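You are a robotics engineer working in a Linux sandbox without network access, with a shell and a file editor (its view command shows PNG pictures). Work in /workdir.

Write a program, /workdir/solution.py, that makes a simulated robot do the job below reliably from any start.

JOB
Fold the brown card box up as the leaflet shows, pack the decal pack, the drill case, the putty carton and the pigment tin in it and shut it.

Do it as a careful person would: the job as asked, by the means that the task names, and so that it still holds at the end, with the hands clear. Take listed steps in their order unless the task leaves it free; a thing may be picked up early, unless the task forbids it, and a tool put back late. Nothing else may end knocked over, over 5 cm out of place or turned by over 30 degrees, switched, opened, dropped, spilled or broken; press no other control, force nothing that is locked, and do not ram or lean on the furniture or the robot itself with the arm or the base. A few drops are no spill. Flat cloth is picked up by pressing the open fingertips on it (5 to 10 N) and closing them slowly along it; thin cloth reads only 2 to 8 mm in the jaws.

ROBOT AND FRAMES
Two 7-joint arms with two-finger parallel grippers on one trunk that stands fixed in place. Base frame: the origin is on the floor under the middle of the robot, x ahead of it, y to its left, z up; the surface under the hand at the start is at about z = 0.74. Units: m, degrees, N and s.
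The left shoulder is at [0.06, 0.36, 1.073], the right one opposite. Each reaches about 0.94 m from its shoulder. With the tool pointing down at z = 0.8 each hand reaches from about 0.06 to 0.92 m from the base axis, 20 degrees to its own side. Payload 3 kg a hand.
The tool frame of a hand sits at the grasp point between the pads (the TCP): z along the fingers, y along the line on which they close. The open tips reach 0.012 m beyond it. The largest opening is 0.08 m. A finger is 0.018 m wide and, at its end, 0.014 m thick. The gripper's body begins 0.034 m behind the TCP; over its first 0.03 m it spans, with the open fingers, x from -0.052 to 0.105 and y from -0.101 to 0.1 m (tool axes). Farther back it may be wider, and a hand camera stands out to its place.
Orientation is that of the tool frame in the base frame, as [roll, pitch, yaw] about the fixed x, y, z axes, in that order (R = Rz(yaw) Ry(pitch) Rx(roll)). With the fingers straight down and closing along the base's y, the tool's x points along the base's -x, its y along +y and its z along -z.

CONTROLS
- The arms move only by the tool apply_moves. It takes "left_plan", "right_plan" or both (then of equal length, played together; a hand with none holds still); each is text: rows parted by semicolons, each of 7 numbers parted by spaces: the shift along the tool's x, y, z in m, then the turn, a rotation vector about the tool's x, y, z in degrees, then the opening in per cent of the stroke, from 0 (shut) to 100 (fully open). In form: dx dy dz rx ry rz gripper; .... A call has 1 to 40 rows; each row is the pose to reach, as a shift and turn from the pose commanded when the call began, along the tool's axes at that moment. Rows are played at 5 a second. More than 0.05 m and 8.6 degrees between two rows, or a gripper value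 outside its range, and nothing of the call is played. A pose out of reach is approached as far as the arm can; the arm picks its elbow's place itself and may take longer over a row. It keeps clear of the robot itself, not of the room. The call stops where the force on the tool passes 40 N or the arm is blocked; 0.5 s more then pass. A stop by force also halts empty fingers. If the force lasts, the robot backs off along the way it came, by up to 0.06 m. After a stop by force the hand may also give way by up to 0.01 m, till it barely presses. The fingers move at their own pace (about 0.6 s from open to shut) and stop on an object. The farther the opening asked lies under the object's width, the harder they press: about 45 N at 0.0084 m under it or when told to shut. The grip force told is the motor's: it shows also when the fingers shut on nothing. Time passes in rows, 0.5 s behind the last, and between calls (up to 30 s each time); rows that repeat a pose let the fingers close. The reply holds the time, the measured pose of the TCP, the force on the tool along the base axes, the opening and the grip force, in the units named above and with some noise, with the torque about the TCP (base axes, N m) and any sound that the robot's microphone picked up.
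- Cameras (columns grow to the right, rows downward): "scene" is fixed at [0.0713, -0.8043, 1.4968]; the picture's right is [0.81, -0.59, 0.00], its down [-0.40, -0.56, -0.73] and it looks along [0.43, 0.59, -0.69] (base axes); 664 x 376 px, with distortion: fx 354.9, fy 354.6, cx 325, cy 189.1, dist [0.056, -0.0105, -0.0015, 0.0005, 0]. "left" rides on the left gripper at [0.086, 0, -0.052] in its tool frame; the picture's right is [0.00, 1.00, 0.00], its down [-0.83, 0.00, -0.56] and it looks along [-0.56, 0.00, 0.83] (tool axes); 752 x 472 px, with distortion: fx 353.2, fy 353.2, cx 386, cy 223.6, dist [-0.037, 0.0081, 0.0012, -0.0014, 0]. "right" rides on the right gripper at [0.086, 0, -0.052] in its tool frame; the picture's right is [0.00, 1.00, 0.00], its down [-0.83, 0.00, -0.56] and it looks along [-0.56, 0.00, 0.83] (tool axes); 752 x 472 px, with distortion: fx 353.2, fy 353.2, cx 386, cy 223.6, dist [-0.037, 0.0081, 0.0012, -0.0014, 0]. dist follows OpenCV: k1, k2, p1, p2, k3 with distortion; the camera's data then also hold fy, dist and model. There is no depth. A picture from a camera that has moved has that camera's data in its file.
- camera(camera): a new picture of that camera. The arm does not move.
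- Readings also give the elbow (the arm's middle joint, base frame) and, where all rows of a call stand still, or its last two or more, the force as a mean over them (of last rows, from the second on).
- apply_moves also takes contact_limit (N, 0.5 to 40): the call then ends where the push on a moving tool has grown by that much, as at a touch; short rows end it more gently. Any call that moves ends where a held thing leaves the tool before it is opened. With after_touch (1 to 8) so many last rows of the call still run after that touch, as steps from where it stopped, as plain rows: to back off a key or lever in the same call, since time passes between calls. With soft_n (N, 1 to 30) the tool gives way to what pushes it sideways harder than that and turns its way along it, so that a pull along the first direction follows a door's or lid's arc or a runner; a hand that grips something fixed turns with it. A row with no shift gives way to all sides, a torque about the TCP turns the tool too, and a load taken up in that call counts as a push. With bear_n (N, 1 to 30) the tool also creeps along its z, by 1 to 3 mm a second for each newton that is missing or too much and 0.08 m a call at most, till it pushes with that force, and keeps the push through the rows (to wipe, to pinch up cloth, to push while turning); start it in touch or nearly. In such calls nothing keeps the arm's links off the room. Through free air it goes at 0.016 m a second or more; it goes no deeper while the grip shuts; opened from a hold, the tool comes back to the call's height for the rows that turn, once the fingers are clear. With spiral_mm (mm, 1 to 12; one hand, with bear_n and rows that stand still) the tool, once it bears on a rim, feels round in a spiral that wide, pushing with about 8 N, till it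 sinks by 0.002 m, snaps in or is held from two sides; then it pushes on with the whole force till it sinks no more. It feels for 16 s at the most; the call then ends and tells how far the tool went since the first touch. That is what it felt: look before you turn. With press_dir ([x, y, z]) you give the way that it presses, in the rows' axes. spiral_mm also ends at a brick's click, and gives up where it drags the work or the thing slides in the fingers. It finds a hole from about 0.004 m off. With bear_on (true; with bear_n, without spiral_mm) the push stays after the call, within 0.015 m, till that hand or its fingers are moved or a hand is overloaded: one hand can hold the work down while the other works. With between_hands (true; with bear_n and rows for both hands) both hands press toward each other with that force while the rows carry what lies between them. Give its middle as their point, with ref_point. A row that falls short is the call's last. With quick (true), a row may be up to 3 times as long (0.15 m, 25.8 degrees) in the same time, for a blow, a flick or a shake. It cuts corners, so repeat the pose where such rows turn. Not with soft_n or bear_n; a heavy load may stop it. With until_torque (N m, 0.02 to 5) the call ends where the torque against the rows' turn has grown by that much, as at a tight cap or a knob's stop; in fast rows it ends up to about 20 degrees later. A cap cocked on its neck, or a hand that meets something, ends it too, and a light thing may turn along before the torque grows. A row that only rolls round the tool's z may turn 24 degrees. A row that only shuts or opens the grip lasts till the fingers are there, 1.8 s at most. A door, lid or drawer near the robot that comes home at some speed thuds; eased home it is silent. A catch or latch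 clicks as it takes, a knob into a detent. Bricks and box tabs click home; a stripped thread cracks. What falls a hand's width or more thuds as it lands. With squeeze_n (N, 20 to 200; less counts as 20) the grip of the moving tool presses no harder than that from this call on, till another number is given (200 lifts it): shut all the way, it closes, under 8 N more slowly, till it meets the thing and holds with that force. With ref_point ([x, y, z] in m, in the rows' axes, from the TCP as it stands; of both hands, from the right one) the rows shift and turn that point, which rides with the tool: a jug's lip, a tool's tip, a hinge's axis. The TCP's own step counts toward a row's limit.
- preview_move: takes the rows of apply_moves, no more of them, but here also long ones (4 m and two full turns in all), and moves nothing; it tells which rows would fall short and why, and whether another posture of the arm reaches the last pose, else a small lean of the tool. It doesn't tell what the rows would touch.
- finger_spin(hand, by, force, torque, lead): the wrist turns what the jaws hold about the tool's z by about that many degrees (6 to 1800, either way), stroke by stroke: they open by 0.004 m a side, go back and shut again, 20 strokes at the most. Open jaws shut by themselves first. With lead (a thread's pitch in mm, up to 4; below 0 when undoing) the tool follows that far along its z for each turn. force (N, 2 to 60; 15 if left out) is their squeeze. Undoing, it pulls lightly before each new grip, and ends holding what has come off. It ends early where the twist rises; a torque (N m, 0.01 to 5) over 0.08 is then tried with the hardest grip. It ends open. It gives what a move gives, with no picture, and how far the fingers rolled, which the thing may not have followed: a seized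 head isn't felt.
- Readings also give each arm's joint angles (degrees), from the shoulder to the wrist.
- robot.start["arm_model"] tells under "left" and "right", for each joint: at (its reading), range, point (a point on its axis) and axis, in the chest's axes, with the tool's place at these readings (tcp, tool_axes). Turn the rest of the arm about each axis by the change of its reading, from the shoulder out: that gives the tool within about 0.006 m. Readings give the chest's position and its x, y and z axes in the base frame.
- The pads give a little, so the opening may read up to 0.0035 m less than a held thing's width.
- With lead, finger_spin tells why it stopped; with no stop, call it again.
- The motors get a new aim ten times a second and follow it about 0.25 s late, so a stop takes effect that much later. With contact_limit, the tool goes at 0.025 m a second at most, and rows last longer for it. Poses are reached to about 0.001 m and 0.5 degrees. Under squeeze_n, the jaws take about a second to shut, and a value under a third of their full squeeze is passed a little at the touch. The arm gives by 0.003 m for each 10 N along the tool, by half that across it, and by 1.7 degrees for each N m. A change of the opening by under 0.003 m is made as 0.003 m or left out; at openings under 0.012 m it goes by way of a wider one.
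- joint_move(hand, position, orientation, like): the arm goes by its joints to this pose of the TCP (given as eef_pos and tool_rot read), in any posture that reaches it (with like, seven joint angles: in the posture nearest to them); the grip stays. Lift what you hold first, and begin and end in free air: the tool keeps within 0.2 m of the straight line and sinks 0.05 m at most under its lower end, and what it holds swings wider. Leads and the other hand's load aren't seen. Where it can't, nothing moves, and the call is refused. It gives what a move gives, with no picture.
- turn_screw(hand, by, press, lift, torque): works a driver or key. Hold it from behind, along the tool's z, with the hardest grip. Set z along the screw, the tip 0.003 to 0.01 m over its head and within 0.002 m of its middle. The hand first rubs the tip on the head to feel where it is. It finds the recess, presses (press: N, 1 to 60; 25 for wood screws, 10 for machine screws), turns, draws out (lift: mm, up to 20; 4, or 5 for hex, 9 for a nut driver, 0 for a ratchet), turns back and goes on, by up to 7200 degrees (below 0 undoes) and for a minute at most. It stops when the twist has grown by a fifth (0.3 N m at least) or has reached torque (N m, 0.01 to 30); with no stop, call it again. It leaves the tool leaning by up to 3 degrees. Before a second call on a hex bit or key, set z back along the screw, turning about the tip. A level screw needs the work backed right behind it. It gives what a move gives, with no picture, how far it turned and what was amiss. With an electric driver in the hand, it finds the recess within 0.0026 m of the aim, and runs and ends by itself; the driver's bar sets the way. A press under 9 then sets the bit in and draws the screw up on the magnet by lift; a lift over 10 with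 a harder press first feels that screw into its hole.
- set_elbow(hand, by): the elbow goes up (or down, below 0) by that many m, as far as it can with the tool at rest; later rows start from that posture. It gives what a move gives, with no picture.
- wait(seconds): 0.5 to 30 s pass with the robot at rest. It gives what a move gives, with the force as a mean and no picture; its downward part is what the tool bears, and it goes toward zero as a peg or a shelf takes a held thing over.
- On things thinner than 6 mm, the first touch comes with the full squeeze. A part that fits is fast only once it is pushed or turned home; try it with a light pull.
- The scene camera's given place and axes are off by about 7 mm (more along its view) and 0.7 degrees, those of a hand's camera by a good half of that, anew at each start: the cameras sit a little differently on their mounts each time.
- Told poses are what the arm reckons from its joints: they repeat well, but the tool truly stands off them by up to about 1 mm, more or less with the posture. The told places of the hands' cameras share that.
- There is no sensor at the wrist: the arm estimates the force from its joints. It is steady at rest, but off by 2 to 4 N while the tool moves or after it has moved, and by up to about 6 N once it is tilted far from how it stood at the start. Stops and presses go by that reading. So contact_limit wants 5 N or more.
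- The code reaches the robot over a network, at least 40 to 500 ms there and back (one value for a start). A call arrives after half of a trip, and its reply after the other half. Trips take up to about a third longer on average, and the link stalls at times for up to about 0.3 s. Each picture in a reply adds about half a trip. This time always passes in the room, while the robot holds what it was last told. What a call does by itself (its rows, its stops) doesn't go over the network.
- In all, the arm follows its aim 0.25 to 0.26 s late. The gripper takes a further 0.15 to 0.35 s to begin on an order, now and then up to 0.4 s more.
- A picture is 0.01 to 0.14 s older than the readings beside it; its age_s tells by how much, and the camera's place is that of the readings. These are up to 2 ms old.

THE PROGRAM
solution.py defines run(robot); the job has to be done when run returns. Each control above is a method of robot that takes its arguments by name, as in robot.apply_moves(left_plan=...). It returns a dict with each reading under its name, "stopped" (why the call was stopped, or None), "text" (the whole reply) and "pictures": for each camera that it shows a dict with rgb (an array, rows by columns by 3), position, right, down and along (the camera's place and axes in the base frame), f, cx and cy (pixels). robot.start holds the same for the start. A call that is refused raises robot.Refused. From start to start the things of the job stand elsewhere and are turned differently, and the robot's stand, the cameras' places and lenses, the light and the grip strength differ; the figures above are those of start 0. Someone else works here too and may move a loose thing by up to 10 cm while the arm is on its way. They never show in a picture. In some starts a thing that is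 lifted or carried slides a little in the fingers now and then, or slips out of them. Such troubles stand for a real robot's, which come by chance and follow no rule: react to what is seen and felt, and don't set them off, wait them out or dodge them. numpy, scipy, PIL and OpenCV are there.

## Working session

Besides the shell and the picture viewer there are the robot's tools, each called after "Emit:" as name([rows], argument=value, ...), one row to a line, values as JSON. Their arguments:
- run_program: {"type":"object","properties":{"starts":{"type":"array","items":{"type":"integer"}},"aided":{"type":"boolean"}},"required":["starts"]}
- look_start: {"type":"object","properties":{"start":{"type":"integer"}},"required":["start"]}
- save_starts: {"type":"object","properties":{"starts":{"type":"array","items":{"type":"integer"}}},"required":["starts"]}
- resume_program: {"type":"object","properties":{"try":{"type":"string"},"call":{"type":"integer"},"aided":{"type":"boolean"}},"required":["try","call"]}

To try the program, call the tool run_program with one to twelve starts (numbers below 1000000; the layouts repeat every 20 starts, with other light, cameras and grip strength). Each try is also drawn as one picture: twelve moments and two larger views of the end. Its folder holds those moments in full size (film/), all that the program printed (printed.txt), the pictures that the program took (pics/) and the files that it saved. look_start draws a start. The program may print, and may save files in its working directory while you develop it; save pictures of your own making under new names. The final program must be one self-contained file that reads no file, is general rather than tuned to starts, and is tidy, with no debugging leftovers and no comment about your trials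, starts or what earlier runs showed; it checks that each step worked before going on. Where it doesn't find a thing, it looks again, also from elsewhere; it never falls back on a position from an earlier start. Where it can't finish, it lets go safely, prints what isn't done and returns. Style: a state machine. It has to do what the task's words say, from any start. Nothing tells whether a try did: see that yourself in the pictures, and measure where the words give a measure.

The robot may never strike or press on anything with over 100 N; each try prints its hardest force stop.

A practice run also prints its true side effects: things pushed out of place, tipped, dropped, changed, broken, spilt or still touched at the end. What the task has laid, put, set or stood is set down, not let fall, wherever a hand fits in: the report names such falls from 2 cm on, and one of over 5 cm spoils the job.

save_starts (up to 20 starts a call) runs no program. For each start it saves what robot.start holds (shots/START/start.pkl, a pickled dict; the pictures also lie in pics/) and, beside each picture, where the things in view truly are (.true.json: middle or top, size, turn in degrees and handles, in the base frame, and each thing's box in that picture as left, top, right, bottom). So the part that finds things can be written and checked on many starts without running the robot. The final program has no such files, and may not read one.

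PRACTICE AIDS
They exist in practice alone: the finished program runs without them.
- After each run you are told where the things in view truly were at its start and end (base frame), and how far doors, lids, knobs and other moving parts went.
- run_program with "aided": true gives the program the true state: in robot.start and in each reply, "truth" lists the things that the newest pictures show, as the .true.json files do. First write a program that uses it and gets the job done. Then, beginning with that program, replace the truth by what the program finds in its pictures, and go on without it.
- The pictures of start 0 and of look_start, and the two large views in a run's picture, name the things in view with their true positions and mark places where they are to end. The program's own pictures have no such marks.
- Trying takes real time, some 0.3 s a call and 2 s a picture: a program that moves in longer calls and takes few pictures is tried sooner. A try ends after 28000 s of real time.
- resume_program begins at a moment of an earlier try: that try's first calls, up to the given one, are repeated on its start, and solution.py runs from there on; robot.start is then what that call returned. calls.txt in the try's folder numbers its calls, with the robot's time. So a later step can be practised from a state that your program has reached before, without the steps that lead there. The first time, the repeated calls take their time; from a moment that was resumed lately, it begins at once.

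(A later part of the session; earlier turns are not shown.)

```bash
cd /workdir && ls && cat src/a_motion.py && cat src/c_fold.py
```

```text
e1.py
e10.py
e11.py
e2.py
e3.py
e4.py
e5.py
e6.py
e7.py
e8.py
e9.py
kin.py
layouts.pkl
lib.py
map.py
mk.sh
mock.py
pair.py
pics
runs
sheet.py
shots
solution.py
src
start0
v
vis.py
import cv2
import numpy as np
from scipy.spatial.transform import Rotation

HANDS = ("left", "right")
TABLE = 740.0                   # all lengths are in mm, all angles in degrees


class Trouble(Exception):
    """A step did not work."""


def unit(v):
    v = np.asarray(v, float)
    return v / np.linalg.norm(v)


def cos(a):
    return np.cos(np.radians(a))


def sin(a):
    return np.sin(np.radians(a))


def turn(vector):
    """The rotation matrix of a rotation vector."""
    return Rotation.from_rotvec(np.asarray(vector, float), degrees=True).as_matrix()


def turn_of(matrix):
    return Rotation.from_matrix(matrix).as_rotvec(degrees=True)


def wrap(angle, period=360.0):
    return (angle + period / 2) % period - period / 2


class Way:
    """A pose of the TCP to pass, with the opening, the length of the rows to it and a pause."""

    def __init__(self, point, axes, gap=None, step=45.0, rest=0):
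        self.point, self.axes, self.gap, self.step, self.rest = point, axes, gap, step, rest


class Frame:
    """A place and a heading on the table top."""

    def __init__(self, x, y, yaw):
        self.x, self.y, self.yaw = x, y, yaw
        self.origin = np.array([x, y, TABLE])
        self.axes = turn((0, 0, yaw))

    def to_base(self, points):
        return self.origin + np.asarray(points, float) @ self.axes.T

    def from_base(self, points):
        return (np.asarray(points, float) - self.origin) @ self.axes

    def way(self, point, camera, lean=(0, 0), off=(0, 0), **how):
        """The way that brings a spot of the fingertips' plane to a point of this frame.

        camera: the side that the hand's camera is on; lean: how far the hand leans toward x and y;
        off: the spot, from the middle between the tips.
        """
        x = unit((camera[0], camera[1], 0))
        z = np.array([0, 0, -1.0])
        tilt = turn((-lean[1], lean[0], 0))
        tcp = np.asarray(point, float) + tilt @ (-off[0], -off[1], 12)
        return Way(self.to_base(tcp), self.axes @ tilt @ np.stack([x, np.cross(z, x), z], 1), **how)


class Arms:
    """Turns ways into rows and keeps track of the poses commanded."""

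    def __init__(self, robot):
        self.robot = robot
        self.reading = robot.start
        self.aim = {hand: self.pose(hand) for hand in HANDS}
        self.asked = {hand: min(80.0, self.gap(hand)) for hand in HANDS}
        self.heard = ""

    def pose(self, hand):
        angles = self.reading[hand + "_tool_rot"]
        return (1000 * np.array(self.reading[hand + "_eef_pos"]),
                Rotation.from_euler("xyz", angles, degrees=True).as_matrix())

    def tip(self, hand):
        point, axes = self.pose(hand)
        return point + 12 * axes[:, 2]

    def gap(self, hand):
        return 1000 * self.reading[hand + "_finger_gap"]

    def force(self, hand):
        return np.array(self.reading[hand + "_ft_force"])

    def rows(self, hand, ways):
        point, axes = self.aim[hand]
        gap, rows = self.asked[hand], []
        for way in ways:
            gap = gap if way.gap is None else way.gap
            swing = turn_of(axes.T @ way.axes)
            n = max(1, int(np.ceil(max(np.linalg.norm(way.point - point) / way.step,
                                       np.linalg.norm(swing) / 8.3) - 1e-6)))
            rows += [(point + (way.point - point) * k / n, axes @ turn(swing * k / n), gap)
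                     for k in range(1, n + 1)]
            rows += rows[-1:] * way.rest
            point, axes = way.point, way.axes
        return rows

    def plan(self, hand, rows):
        point, axes = self.aim[hand]
        return ";".join("%.5f %.5f %.5f %.3f %.3f %.3f %.1f"
                        % (*(axes.T @ (p - point) / 1000), *turn_of(axes.T @ r), gap / 0.8)
                        for p, r, gap in rows)

    def move(self, plans, **options):
        """Plays the ways of one hand or of both; raises Trouble where they are cut short."""
        rows = {hand: self.rows(hand, ways) for hand, ways in plans.items()}
        count = max(map(len, rows.values()))
        for hand in rows:
            rows[hand] += rows[hand][-1:] * (count - len(rows[hand]))
        self.heard = ""
        for first in range(0, count, 40):
            part = {hand: rows[hand][first:first + 40] for hand in rows}
            self.reading = self.robot.apply_moves(
                **{hand + "_plan": self.plan(hand, part[hand]) for hand in part}, **options)
            self.heard += self.reading["text"]
            for hand in part:
                self.aim[hand], self.asked[hand] = part[hand][-1][:2], part[hand][-1][2]
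            stop = self.reading["stopped"] or ("out of reach" in self.reading["text"] and "out of reach")
            if stop:
                self.settle(*part)
                raise Trouble("a move ended early: %s" % stop)

    def settle(self, *hands):
        """Takes the measured poses of free hands as the commanded ones."""
        for hand in hands:
            self.aim[hand] = self.pose(hand)

    def shifted(self, hand, by, **how):
        point, axes = self.aim[hand]
        return Way(point + np.asarray(by, float), axes, **how)

    def wait(self, seconds):
        self.reading = self.robot.wait(seconds=seconds)


OUTWARD = {"left": -1, "right": 1}      # each hand's side of the box, along the box's y
PAD = -0.6                              # height of a pad's lower edge when it takes a flat panel's edge


class Folder:
    """The hand movements that fold the card. All places are in the frame of the box."""

    def __init__(self, arms):
        self.arms = arms
        self.box = None

    def hover(self, hand, y, height=70, lean=15, gap=80, **how):
        out = OUTWARD[hand]
        return self.box.way((0, y, height), (0, out), (0, out * lean), (0, out * 9), gap=gap, **how)

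    def press(self, hand, y, lean=15, gap=80, depth=12):
        """The ways that set both open fingertips on the flat card and bear on it."""
        return [self.hover(hand, y, height, lean, gap, step=step)
                for height, step in ((22, 45), (6, 8), (2, 1.4), (3 - depth, 3))]

    def let_go(self, hand, height=70):
        rise = height - self.box.from_base(self.arms.aim[hand][0])[2] + 12
        return [self.arms.shifted(hand, (0, 0, 16), step=8), self.arms.shifted(hand, (0, 0, rise))]

    def pad(self, crease, out, camera):
        """A function that gives the way with the outer pad's lower edge at (s, z) from a crease."""
        crease, out = np.array(crease, float), np.array(out, float)
        return lambda s, z, **how: self.box.way((*(crease + s * out), z), camera, 2.2 * out, 40 * out, gap=80, **how)

    def meet_edge(self, hand, at, length, above=70, spring=5.0):
        """Pushes the pad against a flat panel's edge and corrects the box's place by where it meets it."""
        ways = [at(length + 7, above), at(length + 7, 16), at(length + 7, 3, step=7), at(length + 7, PAD, step=1.2),
                at(length - 11, PAD, step=6)]
        for _ in range(3):
            self.arms.move({hand: ways})
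            out = unit(at(1, 0).point - at(0, 0).point)
            shift = (self.arms.pose(hand)[0] - at(length, PAD).point) @ out
            held_back = (self.arms.pose(hand)[0] - self.arms.aim[hand][0]) @ out
            self.box = Frame(*(self.box.origin + shift * out)[:2], self.box.yaw)
            self.note('edge shift %.1f back %.1f' % (shift, held_back))
            if held_back > spring - 1.5:
                return
            ways = [at(length - 9, PAD, step=5)]
        raise Trouble("the pad met no edge")

    @staticmethod
    def loosen(at, length, squeeze=7.5, angles=(3, 7, 12, 18, 24, 29)):
        """Lifts a panel by friction till it keeps a bend, lets it go and sets the pad under its edge."""
        top = length * sin(angles[-1])
        return ([at(length * cos(a) - squeeze, PAD + length * sin(a)) for a in angles]
                + [at(length + 5, top), at(length + 5, 4, step=12), at(length + 4, 1.2, step=1.5),
                   at(length - squeeze, 1.2, step=6)])

    @staticmethod
    def swing(at, length, angle, squeeze=7.5):
        """The way of a pad that has pushed a panel up to this angle."""
        inner = length - 14
        if angle <= 90:
            height = max(1.2, min(length * sin(angle) - 5, inner + 1.5))
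            return at(length * cos(angle) + 1.5 * sin(angle) - np.interp(angle, (25, 60), (squeeze, 3)), height)
        return at(inner * cos(angle) - 1.5 * sin(angle), max(7.5, 1.5 + inner * sin(angle) + 2.5 * cos(angle)))

    RISE = (11, 17, 24, 32, 41, 50, 60, 70, 80, 90)

    def side_wall(self, side):
        at = self.pad((side * 91.5, -25), (side, 0), (0, 1))
        self.meet_edge("right", at, 53)
        ways = self.loosen(at, 53)
        self.go('over', right=ways + [self.swing(at, 53, a) for a in self.RISE + (102, 114, 125)]
                + [at(-29, 30), at(-35, 23), at(-38, 15)])
        self.arms.wait(4.5)
        self.note('held')
        self.go('back', right=[at(-30, 30), at(-12, 42), at(16, 42), at(16, 80)])

    def go(self, tag, **plans):
        self.arms.move(plans)
        self.note(tag)

    def note(self, tag):
        self.arms.robot.show(tag, self.arms, self.box)

    def ear(self, hand, side):
        """Sweeps an ear round with the inner finger and pinches it against its side wall."""
        end = OUTWARD[hand]

        def at(x, y, z, gap, lean=0, off=(0, 0), **how):
            return self.box.way((side * x, end * y, z), (0, end), (side * lean, 0), (side * off[0], end * off[1]),
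                                gap=gap, **how)

        corner = (-14, -9)
        sweep = [at(110, 114, 80, 0, 20, corner), at(108, 114, 14, 0, 20, corner)]
        sweep += [at(93 - 46 * sin(a), 68.3 + 46 * cos(a) + 1.5 * sin(a), z, 0, lean, corner, step=13)
                  for a, z, lean in ((0, 14, 20), (16, 14, 20), (32, 14, 20), (48, 15, 20), (64, 17, 16), (80, 20, 8),
                                     (90, 20, 0))]
        sweep += [at(78, 82, 20, 0), at(84, 82, 20, 48, rest=3), at(84, 70, 20, 48, step=6), at(78, 68, 20, 40, rest=1)]
        pinch = [at(78, 50, 20, 40, step=9), at(78, 42, 20, 40, step=8), at(82, 40, 20, 15), at(87, 40, 20, 15)]
        return sweep, pinch, [at(85, 40, 20, 34), at(79, 40, 20, 34, rest=1), at(79, 40, 80, 34, step=20)]

    @staticmethod
    def on_inner_wall(front, roll, reach):
        """(s, z) of a spot on the inner wall's outer face, for the angles of the front wall and the roll."""
        whole = front + roll
        return (53.2 * cos(front) + 7.3 * cos(front + roll / 2) + reach * cos(whole) + 1.5 * sin(whole),
                1.5 + 53.2 * sin(front) + 7.3 * sin(front + roll / 2) + reach * sin(whole) - 1.5 * cos(whole))

    def front(self, s, z, gap, lean=0, off=0, **how):
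        """The left hand's way with a spot of its fingertips s outside the front crease; lean and off count outward."""
        return self.box.way((0, -71.5 - s, z), (1, 0), (0, -lean), (0, -off), gap=gap, **how)

    def front_wall(self):
        cam = lambda *c: [self.arms.robot.camera(camera=k) for k in c]
        at = self.pad((0, -71.5), (0, -1), (1, 0))
        self.meet_edge("left", at, 110.5, above=90)
        self.go('lift', left=[at(*p) for p in ((101.7, 3), (101, 9), (99.7, 17), (97, 26), (92.5, 36))])
        self.go('retake', left=[at(115, 34, step=15), at(115, 4, step=15), at(114, 1.2, step=1.5), at(103, 1.2, step=6)])
        self.go('rise', left=[at(*p) for p in ((101.5, 8), (99, 18), (95, 29), (88.5, 41), (80, 53), (68, 62), (56, 64))])
        self.go('down', left=[at(57, 45, step=10), at(61, 21, step=10)])
        self.go('grip', left=[self.front(63, 20, gap, 0, gap / 2) for gap in (64, 48, 32, 16)] + [self.front(55.5, 19, 0, rest=3)])
        arc = [self.front(56.5 * cos(a + 6) - 10.5 * sin(a / 2), 1.5 + 56.5 * sin(a + 6) + 10.5 * cos(a / 2), 0, -a / 2)
               for a in (8, 18, 30, 42, 54, 64)]
        self.go('arc', left=arc)
        self.go('open', left=[Way(arc[-1].point, arc[-1].axes, 50, rest=2), self.front(10, 72, 50, 0, 25)])
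        self.go('up', left=[self.front(s, z, 50, 0, 25, step=10) for s, z in ((-5, 76), (-19, 73))])
        self.go('roll', left=[self.front(s, z, 50, 0, 25, step=8) for s, z in ((-26, 65),)])
        self.go('roll', left=[self.front(s, z, 50, 0, 25, step=8) for s, z in ((-28, 55),)])
        self.go('roll', left=[self.front(s, z, 50, 0, 25, step=8) for s, z in ((-27, 48),)])
        self.arms.wait(2)
        self.go('off', left=[self.front(s, z, 50, 0, 25, step=15) for s, z in ((-25, 70), (-10, 95), (40, 115))])

    def inner_wall(self):
        cam = lambda *c: [self.arms.robot.camera(camera=k) for k in c]
        way = self.front
        self.go('over', left=[way(72, 115, 46), way(72, 84, 46)] + [way(s, z, 46, step=14) for s, z in ((38, 85), (13, 79), (-4, 68))]
                + [way(-11, 56, 46, step=8)])
        self.go('down', left=[way(-16, 44, 52, step=7), way(-16, 32, 54, step=7), way(-14, 22, 50, step=5), way(-10, 14, 42, step=5, rest=2)])
        self.go('shut', left=[way(-10, 14, 0), way(-6, 14, 0, step=2), way(-3.6, 14, 0, rest=3)])
        self.arms.move({"left": [way(-3.6, 14, 0, rest=4)]}, squeeze_n=20); self.note('soft')
        self.go('more', left=[way(-3.6, 10, 0, step=1)])
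        self.go('more', left=[way(-3.6, 6, 0, step=1)])
        self.go('off', left=[way(-3.6, 10, 0), way(-3.6, 10, 30, rest=3), way(-3.6, 90, 30)])
        cam('left')

    def flap(self):
        def at(s, z, lean=0, **how):
            return self.box.way((30, 257 + s, z), (0, 1), (0, lean), (0, -9), gap=30, **how)
        self.meet_edge("right", at, 45)
        ways = self.loosen(at, 45)
        self.go('loosen', right=ways[:3]); self.go('loosen', right=ways[3:6]); self.go('retake', right=ways[6:])
        self.go('50', right=[self.swing(at, 45, a) for a in self.RISE[:6]])
        self.go('over', right=[self.swing(at, 45, a) for a in self.RISE[6:] + (102, 114)]
                + [at(-21, 28, 6), at(-28, 21, 12), at(-32, 13, 12), at(-34, 6, 12, step=4)])
        self.arms.wait(4)
        self.go('back', right=[at(-28, 22, 12), at(-12, 36, 6), at(10, 38), at(10, 70)])

    def wing(self, side):
        at = self.pad((side * 87, 224), (side, 0), (0, 1))
        self.meet_edge("right", at, 45)

        def over(s, z, lean, **how):
            return self.box.way((side * (87 + s), 224, z), (0, 1), (0, lean), (side * 10, 0), gap=20, **how)
        self.go('50', right=self.loosen(at, 45) + [self.swing(at, 45, a) for a in self.RISE[:6]])
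        self.go('over', right=[self.swing(at, 45, a) for a in self.RISE[6:]]
                + [over(-6, 33, 4), over(-14, 31, 8), over(-21, 28, 8), over(-28, 21, 8), over(-32, 13, 8), over(-34, 6, 8, step=4)])
        self.arms.wait(4)
        self.go('back', right=[over(-28, 22, 8), over(-12, 36, 8), over(6, 38, 4), over(6, 70, 0)])
```

```bash
cd /workdir && cat src/dev.py e11.py e7.py mk.sh mock.py pair.py && ls runs | tail -30
```

```text
import pickle
np.set_printoptions(precision=1, suppress=True, linewidth=200)
SHORT = {'right side': 'S+', 'left side': 'S-', 'right back ear': 'eb+', 'left back ear': 'eb-', 'right front ear': 'ef+',
         'left front ear': 'ef-', 'front wall': 'F', 'wall top': 'T', 'inner wall': 'I', 'back wall': 'B', 'lid': 'L',
         'right lid wing': 'w+', 'left lid wing': 'w-', 'lid flap': 'fl'}


class Spy:
    """Wraps the robot: logs replies, keeps the truth and the pictures."""

    def __init__(s, robot):
        s.robot, s.start, s.Refused, s.T, s.seen, s.pics, s.n = robot, robot.start, robot.Refused, {}, [], [], 0
        s.state = {}
        s.note(robot.start)

    def note(s, r):
        s.seen = []
        for t in r.get('truth', []):
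            n = t['name'].replace('brown card box ', ''); s.T[n] = t; s.seen.append(n)
        if 'left_eef_pos' in r: s.state = {k: v for k, v in r.items() if k not in ('pictures', 'text', 'truth')}

    def __getattr__(s, name):
        def call(**a):
            r = getattr(s.robot, name)(**a); s.n += 1; s.note(r)
            if name == 'camera':
                p = dict(r['pictures'][a['camera']]); p.update(cam=a['camera'], state=s.state, truth=r.get('truth'), tag=str(s.n))
                s.pics.append(p)
            else:
                extra = [l[:200] for l in r['text'].split('\n') if l and not l.startswith(('time_s', 'left_', 'right_', 'chest', 'left joints', 'right joints'))
                         and 'changed by as much' not in l and 'stops so far' not in l]
                if extra: print('   >>', s.n, extra)
            return r
        return call

    def save(s): pickle.dump(s.pics, open('views.pkl', 'wb'))

    def frame(s):
        t = s.T['brown card box']; return Frame(1000 * t['centre'][0], 1000 * t['centre'][1], t['yaw'])

    def show(s, tag, arms, box, hands=HANDS):
        o = '#%d %.0fs %s' % (s.n, arms.reading['time_s'], tag)
        for h in hands:
            o += ' %s%s g%.0f F%s' % (h[0], box.from_base(arms.tip(h)).round(0).astype(int), arms.gap(h), (box.axes.T @ arms.force(h)).round(0).astype(int))
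        b = s.T['brown card box']
        print(o.replace('  ', ' ').replace('[ ', '['), ' '.join('%s=%.0f' % (SHORT[n], s.T[n]['now']) for n in SHORT if n in s.seen and abs(s.T[n]['now']) > 0.6),
              '| box', box.from_base(1000 * np.array(b['centre'])).round(0).astype(int), '%.0f' % wrap(b['yaw'] - box.yaw), b['tilt'] or '')
def run(robot):
    spy=Spy(robot); arms=Arms(spy); f=Folder(arms); spy.camera(camera='scene'); B=f.box=spy.frame(); go=f.go
    try:
        go('up',right=f.let_go('right',80)); arms.settle('right')
        go('swap',right=[B.way((30,320,80),(0,1),gap=30)],left=[f.hover('left',-30,110,5,44),f.hover('left',150,110,20,44)])
        spy.camera(camera='right'); f.box=spy.frame()
        go('hold',left=f.press('left',150,20,44))
        f.flap(); spy.camera(camera='right')
        for side in (1,-1): f.wing(side)
        spy.camera(camera='right'); spy.camera(camera='left'); f.note('end')
    except Trouble as e: print(e); f.note('trouble'); spy.camera(camera='right')
    spy.save()
def run(robot):
    spy=Spy(robot); arms=Arms(spy); f=Folder(arms); B=f.box=spy.frame(); go=f.go
    try:
        go('hover',left=[f.hover('left',-145,90,15)],right=[B.way((120,-20,150),(0,1),gap=80)]); arms.settle(*HANDS)
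        go('hold',left=f.press('left',-145,15))
        for side in (1,-1): f.side_wall(side)
        if spy.T['left side']['now']<50: raise Trouble('wall')
        for hand in ('right','left'):
          for side in (-1,1):
            sweep,pinch,back=f.ear(hand,side)
            if hand=='right' and side<0: go('e90',**{hand:sweep[:9]}); go('e100',**{hand:sweep[9:]}); go('g40',**{hand:pinch[:2]}); go('pinch',**{hand:pinch[2:]})
            else: go('pinch',**{hand:sweep+pinch})
            arms.wait(3); go('back',**{hand:back})
          if hand=='right':
            go('over',right=[f.hover('right',160,60)]); arms.settle('right')
            go('hold',right=f.press('right',160))
            go('free',left=f.let_go('left',90)); arms.settle('left'); spy.camera(camera='left'); f.box=spy.frame()
        go('aside',left=[f.box.way((0,-170,110),(0,-1),gap=80)]); spy.camera(camera='left'); f.note('ears'); f.box=spy.frame()
        f.front_wall()
    except Trouble as e: print(e); f.note('trouble'); spy.camera(camera='left')
    spy.save()
#!/bin/sh
cat src/a_motion.py src/c_fold.py src/dev.py $1 > solution.py
import sys,pickle,runpy,json,numpy as np,kin
from scipy.spatial.transform import Rotation as Rot
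class Mock:
    class Refused(Exception): pass
    def __init__(s,start,box=None):
        d=pickle.load(open(f'shots/{start}/start.pkl','rb')); s.d=d
        s.truth=list(pickle.load(open('layouts.pkl','rb'))[start].values())
        if box:
            for t in s.truth:
                if t['name']=='brown card box': t['centre']=[box[0],box[1],.741]; t['yaw']=box[2]
        s.q={h:np.array(d[h+'_joint angles']) for h in('left','right')}
        s.p={h:(np.array(d[h+'_eef_pos']),Rot.from_euler('xyz',d[h+'_tool_rot'],degrees=True).as_matrix()) for h in s.q}
        s.g={h:.08 for h in s.q}; s.t=0; s.n=0; s.log=[]
        s.start=s.reply(); s.start['pictures']=d['pictures']
    def reply(s):
        r=dict(stopped=None,text='',time_s=s.t,truth=s.truth)
        for h in s.q:
            r[h+'_eef_pos']=s.p[h][0]; r[h+'_tool_rot']=Rot.from_matrix(s.p[h][1]).as_euler('xyz',degrees=True)
            r[h+'_finger_gap']=s.g[h]; r[h+'_ft_force']=np.zeros(3); r[h+'_joint angles']=s.q[h]; r[h+'_finger_force']=0
        return r
    def camera(s,camera): s.t+=.3; s.n+=1; return dict(pictures={camera:s.d['pictures'][camera]},truth=s.truth,text='')
    def wait(s,seconds): s.t+=seconds+.3; s.n+=1; return s.reply()
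    def apply_moves(s,**a):
        s.n+=1
        rows={h:np.array([[float(v) for v in r.split()] for r in a[h+'_plan'].split(';')]) for h in s.q if h+'_plan' in a}
        p0=dict(s.p); n=len(next(iter(rows.values()))); err=0; hh=lk=9; 
        for i in range(n):
            for h in rows:
                r=rows[h][i]; p=p0[h][0]+p0[h][1]@r[:3]; R=p0[h][1]@Rot.from_rotvec(r[3:6],degrees=True).as_matrix()
                assert np.linalg.norm(p-s.p[h][0])<.0501 and Rot.from_matrix(R.T@s.p[h][1]).magnitude()<np.radians(8.6)
                s.p[h]=(p,R); s.g[h]=r[6]*.0008
                s.q[h],e=kin.ik(h,p,R,s.q[h],it=20); err=max(err,e)
            A,ta=kin.spheres('left',s.q['left'],s.g['left']); B,tb=kin.spheres('right',s.q['right'],s.g['right'])
            d=np.linalg.norm(A[:,None,:3]-B[None,:,:3],axis=2)-A[:,3,None]-B[None,:,3]
            ha=np.array([t[0]>=6 for t in ta]); hb=np.array([t[0]>=6 for t in tb]); m=ha[:,None]&hb[None]
            hh=min(hh,d[m].min()); lk=min(lk,d[~m].min())
        s.t+=n*.2+.8
        lim=min(min((s.q[h]-kin.LO).min(),(kin.HI-s.q[h]).min()) for h in rows)
        s.log.append((s.n,n,err*1000,hh*1000,lk*1000,lim))
        if err>.001 or hh<.02 or lk<.045 or lim<3: print('  MOCK call %d rows %d ik %.0f hand %.0f link %.0f limit %.0f'%s.log[-1],[(h[0],s.q[h].round(0)) for h in rows] if err>.001 or lim<3 else '')
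        return s.reply()
if __name__=='__main__':
    m=Mock(int(sys.argv[1]),[float(a) for a in sys.argv[2:5]] or None)
    g=runpy.run_path('solution.py'); g['Spy'].show=lambda s,tag,*a,**k: print('#%d %.0fs %s'%(s.n,m.t,tag),end='; '); g['Spy'].save=lambda s:0
    g['run'](m); print('time',m.t)
import runpy,numpy as np,kin,sys
G=runpy.run_path('solution.py'); Frame=G['Frame']
Q0={'left':[11,7,6,112,0,61,17],'right':[5,8,2,117,0,55,8]}
def solve(h,w):
    q=np.array(Q0[h],float); p0,R0=kin.fk(h,q)
    from scipy.spatial.transform import Rotation as Rot
    v=Rot.from_matrix(R0.T@w.axes).as_rotvec()
    for t in np.linspace(0.2,1,5): q,e=kin.ik(h,p0+(w.point/1000-p0)*t,R0@Rot.from_rotvec(v*t).as_matrix(),q,it=25)
    return q,e
def check(wl,wr,tag=''):
    ql,el=solve('left',wl); qr,er=solve('right',wr)
    A,ta=kin.spheres('left',ql,(wl.gap or 0)/1000); B,tb=kin.spheres('right',qr,(wr.gap or 0)/1000)
    d=np.linalg.norm(A[:,None,:3]-B[None,:,:3],axis=2)-A[:,3,None]-B[None,:,3]
    m=np.array([t[0]>=6 for t in ta])[:,None]&np.array([t[0]>=6 for t in tb])[None]
    o=tag+' ik %.0f %.0f'%(el*1000,er*1000)
    for nm,mm in(('hand',m),('link',~m)):
        dd=np.where(mm,d,9); i,j=np.unravel_index(dd.argmin(),d.shape); o+=' %s %.0f %s %s'%(nm,dd[i,j]*1000,ta[i],tb[j])
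    print(o,ql.round(0),qr.round(0))
015_start1
015_start2
015_start3
015_start4
015_start5
015_start6
015_start7
015_start8
015_start9
016_start13
017_start13
018_start13
019_start13
020_start13
021_start13
022_start13
023_start13
024_start13
025_start13
026_start13
027_start13
028_start13
029_start13
030_start13
031_start13
032_start13
033_start13
034_start13
035_start13
036_start13
```

```bash
cd /workdir && ls runs/036_start13 runs/036_start13/pics runs/036_start13/film v start0/pics; cat kin.py vis.py sheet.py; cat runs/036_start13/printed.txt
```

```text
runs/036_start13:
calls.txt
film
film.png
pics
printed.txt
solution.py
views.pkl

runs/036_start13/film:
00_129s.png
01_129s.png
02_132s.png
03_132s.png
04_132s.png
05_132s.png
06_140s.png
07_140s.png
08_140s.png
09_140s.png
10_148s.png
11_148s.png

runs/036_start13/pics:
071_scene.json
071_scene.png
080_left.json
080_left.png

start0/pics:
000_left.json
000_left.png
000_right.json
000_right.png
000_scene.json
000_scene.png

v:
a.png
b.png
c.png
r4.png
r5.png
scenes0.png
scenes12.png
scenes16.png
scenes4.png
scenes8.png
import numpy as np
from scipy.spatial.transform import Rotation as Rot
A=[0,0,0,0.0825,-0.0825,0,0.088]; D=[0.333,0,0.316,0,0.384,0,0]; AL=np.radians([0,-90,90,90,-90,90,90])
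LO=np.array([-164,-99,-164,6,-164,-33,-209.]); HI=np.array([164,99,164,174,164,179,119.])
def std(h,r):
    s=1 if h=='right' else -1
    return np.radians([s*r[0],r[1],s*r[2],-r[3],s*r[4],180-r[5],s*r[6]+45])
SG={h:np.array([s,1,s,-1,s,-1,s]) for h,s in(('right',1),('left',-1))}
def frames(h,r):
    q=std(h,r); T=np.eye(4); T[:3,3]=(0.06,-0.36 if h=='right' else 0.36,0.74); out=[]
    for i in range(7):
        c,s,ca,sa=np.cos(q[i]),np.sin(q[i]),np.cos(AL[i]),np.sin(AL[i])
        T=T@np.array([[c,-s,0,A[i]],[s*ca,c*ca,-sa,-sa*D[i]],[s*sa,c*sa,ca,ca*D[i]],[0,0,0,1]]); out.append(T)
    c=s=np.sqrt(.5)
    out.append(T@np.array([[-c,-s,0,0],[s,-c,0,0],[0,0,1,0.207],[0,0,0,1]]))
    return out
def fk(h,r):
    T=frames(h,r)[-1]; return T[:3,3],T[:3,:3]
def logm(R):
    w=np.array([R[2,1]-R[1,2],R[0,2]-R[2,0],R[1,0]-R[0,1]])/2; s=np.linalg.norm(w); c=(np.trace(R)-1)/2
    if s<1e-9: return w
    return w*np.arctan2(s,c)/s
REST=np.array([0,0,0,110,0,70,-45.])
def ik(h,p,R,r0,it=40,pull=0.15):
    r=np.array(r0,float)
    for k in range(it):
        F=frames(h,r); T=F[-1]
        e=np.r_[p-T[:3,3],0.3*logm(R@T[:3,:3].T)]
        if k>3 and np.linalg.norm(e)<1e-4: break
        Z=np.array([f[:3,2] for f in F[:7]]); O=np.array([f[:3,3] for f in F[:7]])
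        J=np.vstack([np.cross(Z,T[:3,3]-O).T,0.3*Z.T])*SG[h]
        u=(2*r-LO-HI)/(HI-LO)
        grad=-pull*(u**7*3+0.1*np.radians(r-REST)*np.array([0,0,1,0,1,0,0])) if k<it-15 else np.zeros(7)
        free=np.ones(7)
        for _ in range(3):
            Jf=J*free; Ji=Jf.T@np.linalg.inv(Jf@Jf.T+1e-5*np.eye(6))
            dq=Ji@e+free*(grad-Ji@(Jf@grad))
            bad=((r>=HI-1e-6)&(dq>0))|((r<=LO+1e-6)&(dq<0))
            if not bad.any(): break
            free[bad]=0
        m=np.abs(dq).max()
        if m>0.25: dq*=0.25/m
        r=np.clip(r+np.degrees(dq),LO,HI)
    p1,R1=fk(h,r)
    return r,np.linalg.norm(np.r_[p-p1,0.3*logm(R@R1.T)])
def seg(a,b,r,n): return [(*(np.array(a)+(np.array(b)-np.array(a))*t),r) for t in np.linspace(0,1,n)]
LINK={2:seg((0,0,-.22),(0,0,-.07),.06,4)+[(0.0825,0.04,0,.06)],3:seg((0,0,-.05),(0,0,.05),.06,3)+seg((-.0825,.03,0),(-.0825,.1,0),.058,2),
      4:seg((0,0,-.26),(0,0,-.2),.058,2)+seg((0,.05,-.19),(0,.08,-.13),.04,2)+seg((0,.085,-.10),(0,.085,-.03),.03,3)+[(0,.075,0,.054)],
      5:seg((0,0,-.0),(0,0,.012),.046,2)+[(0.044,0,0,.046)]+seg((.088,-.02,0),(.088,.04,0),.044,3),
      6:seg((0,0,.05),(0,0,.075),.044,2)}
def hand(gap=0.):
    s=[]
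    for z in(-.054,-.075,-.093): s+=seg((0,-.081,z),(0,.081,z),.021,10)
    s+=[(-.038,0,-.056,.017),(-.038,0,-.068,.017),(.091,0,-.063,.019)]+seg((.03,0,-.09),(.075,0,-.072),.008,4)
    s+=[(0,-.07,-.135,.022),(0,-.05,-.14,.024),(0,.07,-.115,.012)]
    for q in(-1,1): s+=[(0,q*(gap/2+.007),.004,.009),(0,q*(gap/2+.011),-.008,.009),(0,q*(gap/2+.016),-.022,.011)]
    return s
def spheres(h,r,gap=0.):
    F=frames(h,r); out=[]; tag=[]
    for i,s in list(LINK.items())+[(7,hand(gap))]:
        s=np.array(s); out.append(np.c_[s[:,:3]@F[i][:3,:3].T+F[i][:3,3],s[:,3]]); tag+=[(i,k) for k in range(len(s))]
    return np.vstack(out),tag
def clearance(rl,rr,gl=0,gr=0):
    a,ta=spheres('left',rl,gl); b,tb=spheres('right',rr,gr)
    d=np.linalg.norm(a[:,None,:3]-b[None,:,:3],axis=2)-a[:,3,None]-b[None,:,3]
    i,j=np.unravel_index(d.argmin(),d.shape); return d[i,j],ta[i],tb[j]
import numpy as np, cv2
def project(pic, P):
    P=np.asarray(P,float)
    d=P-pic['position']
    x=d@pic['right']; y=d@pic['down']; z=d@pic['along']
    z=np.where(z<1e-3,np.nan,z)
    a=x/z; b=y/z
    k1,k2,p1,p2,k3=pic['dist']
    r2=a*a+b*b
    s=1+k1*r2+k2*r2*r2+k3*r2**3
    u=a*s+2*p1*a*b+p2*(r2+2*a*a); v=b*s+p1*(r2+2*b*b)+2*p2*a*b
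    u=np.where(r2<2.5,u,np.nan)
    return np.stack([pic['f']*u+pic['cx'], pic['fy']*v+pic['cy']],-1)
def rect(pic, c, yaw, x0,x1,y0,y1, res, z):
    xs=np.arange(x0,x1,res); ys=np.arange(y0,y1,res)
    X,Y=np.meshgrid(xs,ys,indexing='ij')   # rows: box x, cols: box y
    ca,sa=np.cos(np.radians(yaw)),np.sin(np.radians(yaw))
    P=np.stack([c[0]+ca*X-sa*Y,c[1]+sa*X+ca*Y,np.full_like(X,z)],-1)
    uv=np.nan_to_num(project(pic,P),nan=-99).astype(np.float32)
    return cv2.remap(pic['rgb'],uv[...,0],uv[...,1],cv2.INTER_CUBIC)
import sys,glob,pickle,cv2,numpy as np
d=sorted(glob.glob('runs/%03d_*'%int(sys.argv[1])))[0]
v=pickle.load(open(d+'/views.pkl','rb'))
idx=[int(a) for a in sys.argv[2].split(',')] if len(sys.argv)>2 and sys.argv[2]!='a' else list(range(len(v)))
sc=float(sys.argv[3]) if len(sys.argv)>3 else 0.66
n=max(1,int(1510//(752*sc))); ims=[]
for i in idx:
    im=cv2.resize(v[i]['rgb'][...,::-1],(int(752*sc),int(472*sc)),interpolation=cv2.INTER_AREA if sc<1 else cv2.INTER_CUBIC)
    cv2.putText(im,'%d %s %s'%(i%len(v),v[i]['cam'],v[i].get('tag','')),(4,16),0,.5,(0,255,255),1); ims.append(im)
n=min(n,len(ims))
while len(ims)%n: ims.append(ims[0]*0)
cv2.imwrite('v/a.png',np.vstack([np.hstack(ims[i:i+n]) for i in range(0,len(ims),n)]))
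#2 135s over l[1 -60 57] g46 F[-2 -1 5] r[0 151  5] g80 F[1 6 30] S+=88 S-=87 eb+=93 eb-=94 ef+=94 ef-=96 F=91 T=75 I=16 | box [0 0 1] 0 
#3 138s down l[1 -60 16] g43 F[-1 4 4] r[0 151  5] g80 F[1 6 29] S+=90 S-=90 eb+=93 eb-=94 ef+=92 ef-=92 F=90 T=98 I=49 | box [0 0 1] 0 
#4 140s shut l[1 -68 17] g9 F[1 -2 8] r[0 151  5] g80 F[0 6 28] S+=88 S-=88 eb+=93 eb-=94 ef+=90 ef-=90 F=90 T=71 I=109 | box [0 0 1] 0 
#5 142s soft l[1 -68 17] g9 F[0 -1 7] r[0 151  5] g80 F[0 7 29] S+=88 S-=88 eb+=93 eb-=94 ef+=90 ef-=90 F=90 T=72 I=108 | box [0 0 1] 0 
#6 144s more l[1 -68 17] g9 F[4 -4 17] r[0 151  5] g80 F[-1 7 28] S+=88 S-=88 eb+=93 eb-=94 ef+=90 ef-=90 F=90 T=72 I=108 | box [0 0 1] 0 
   >> 7 ['heard: click, click']
#7 145s more l[1 -68 15] g9 F[6 -7 24] r[0 151  5] g80 F[-1 7 28] S+=89 S-=89 eb+=93 eb-=94 ef+=90 ef-=90 F=90 T=80 I=101 | box [0 0 1] 0 
#8 148s off l[1 -68 89] g30 F[0 2 0] r[0 151  5] g80 F[0 7 27] S+=89 S-=89 eb+=93 eb-=94 ef+=90 ef-=90 F=90 T=81 I=98 | box [0 0 2] 0 
```

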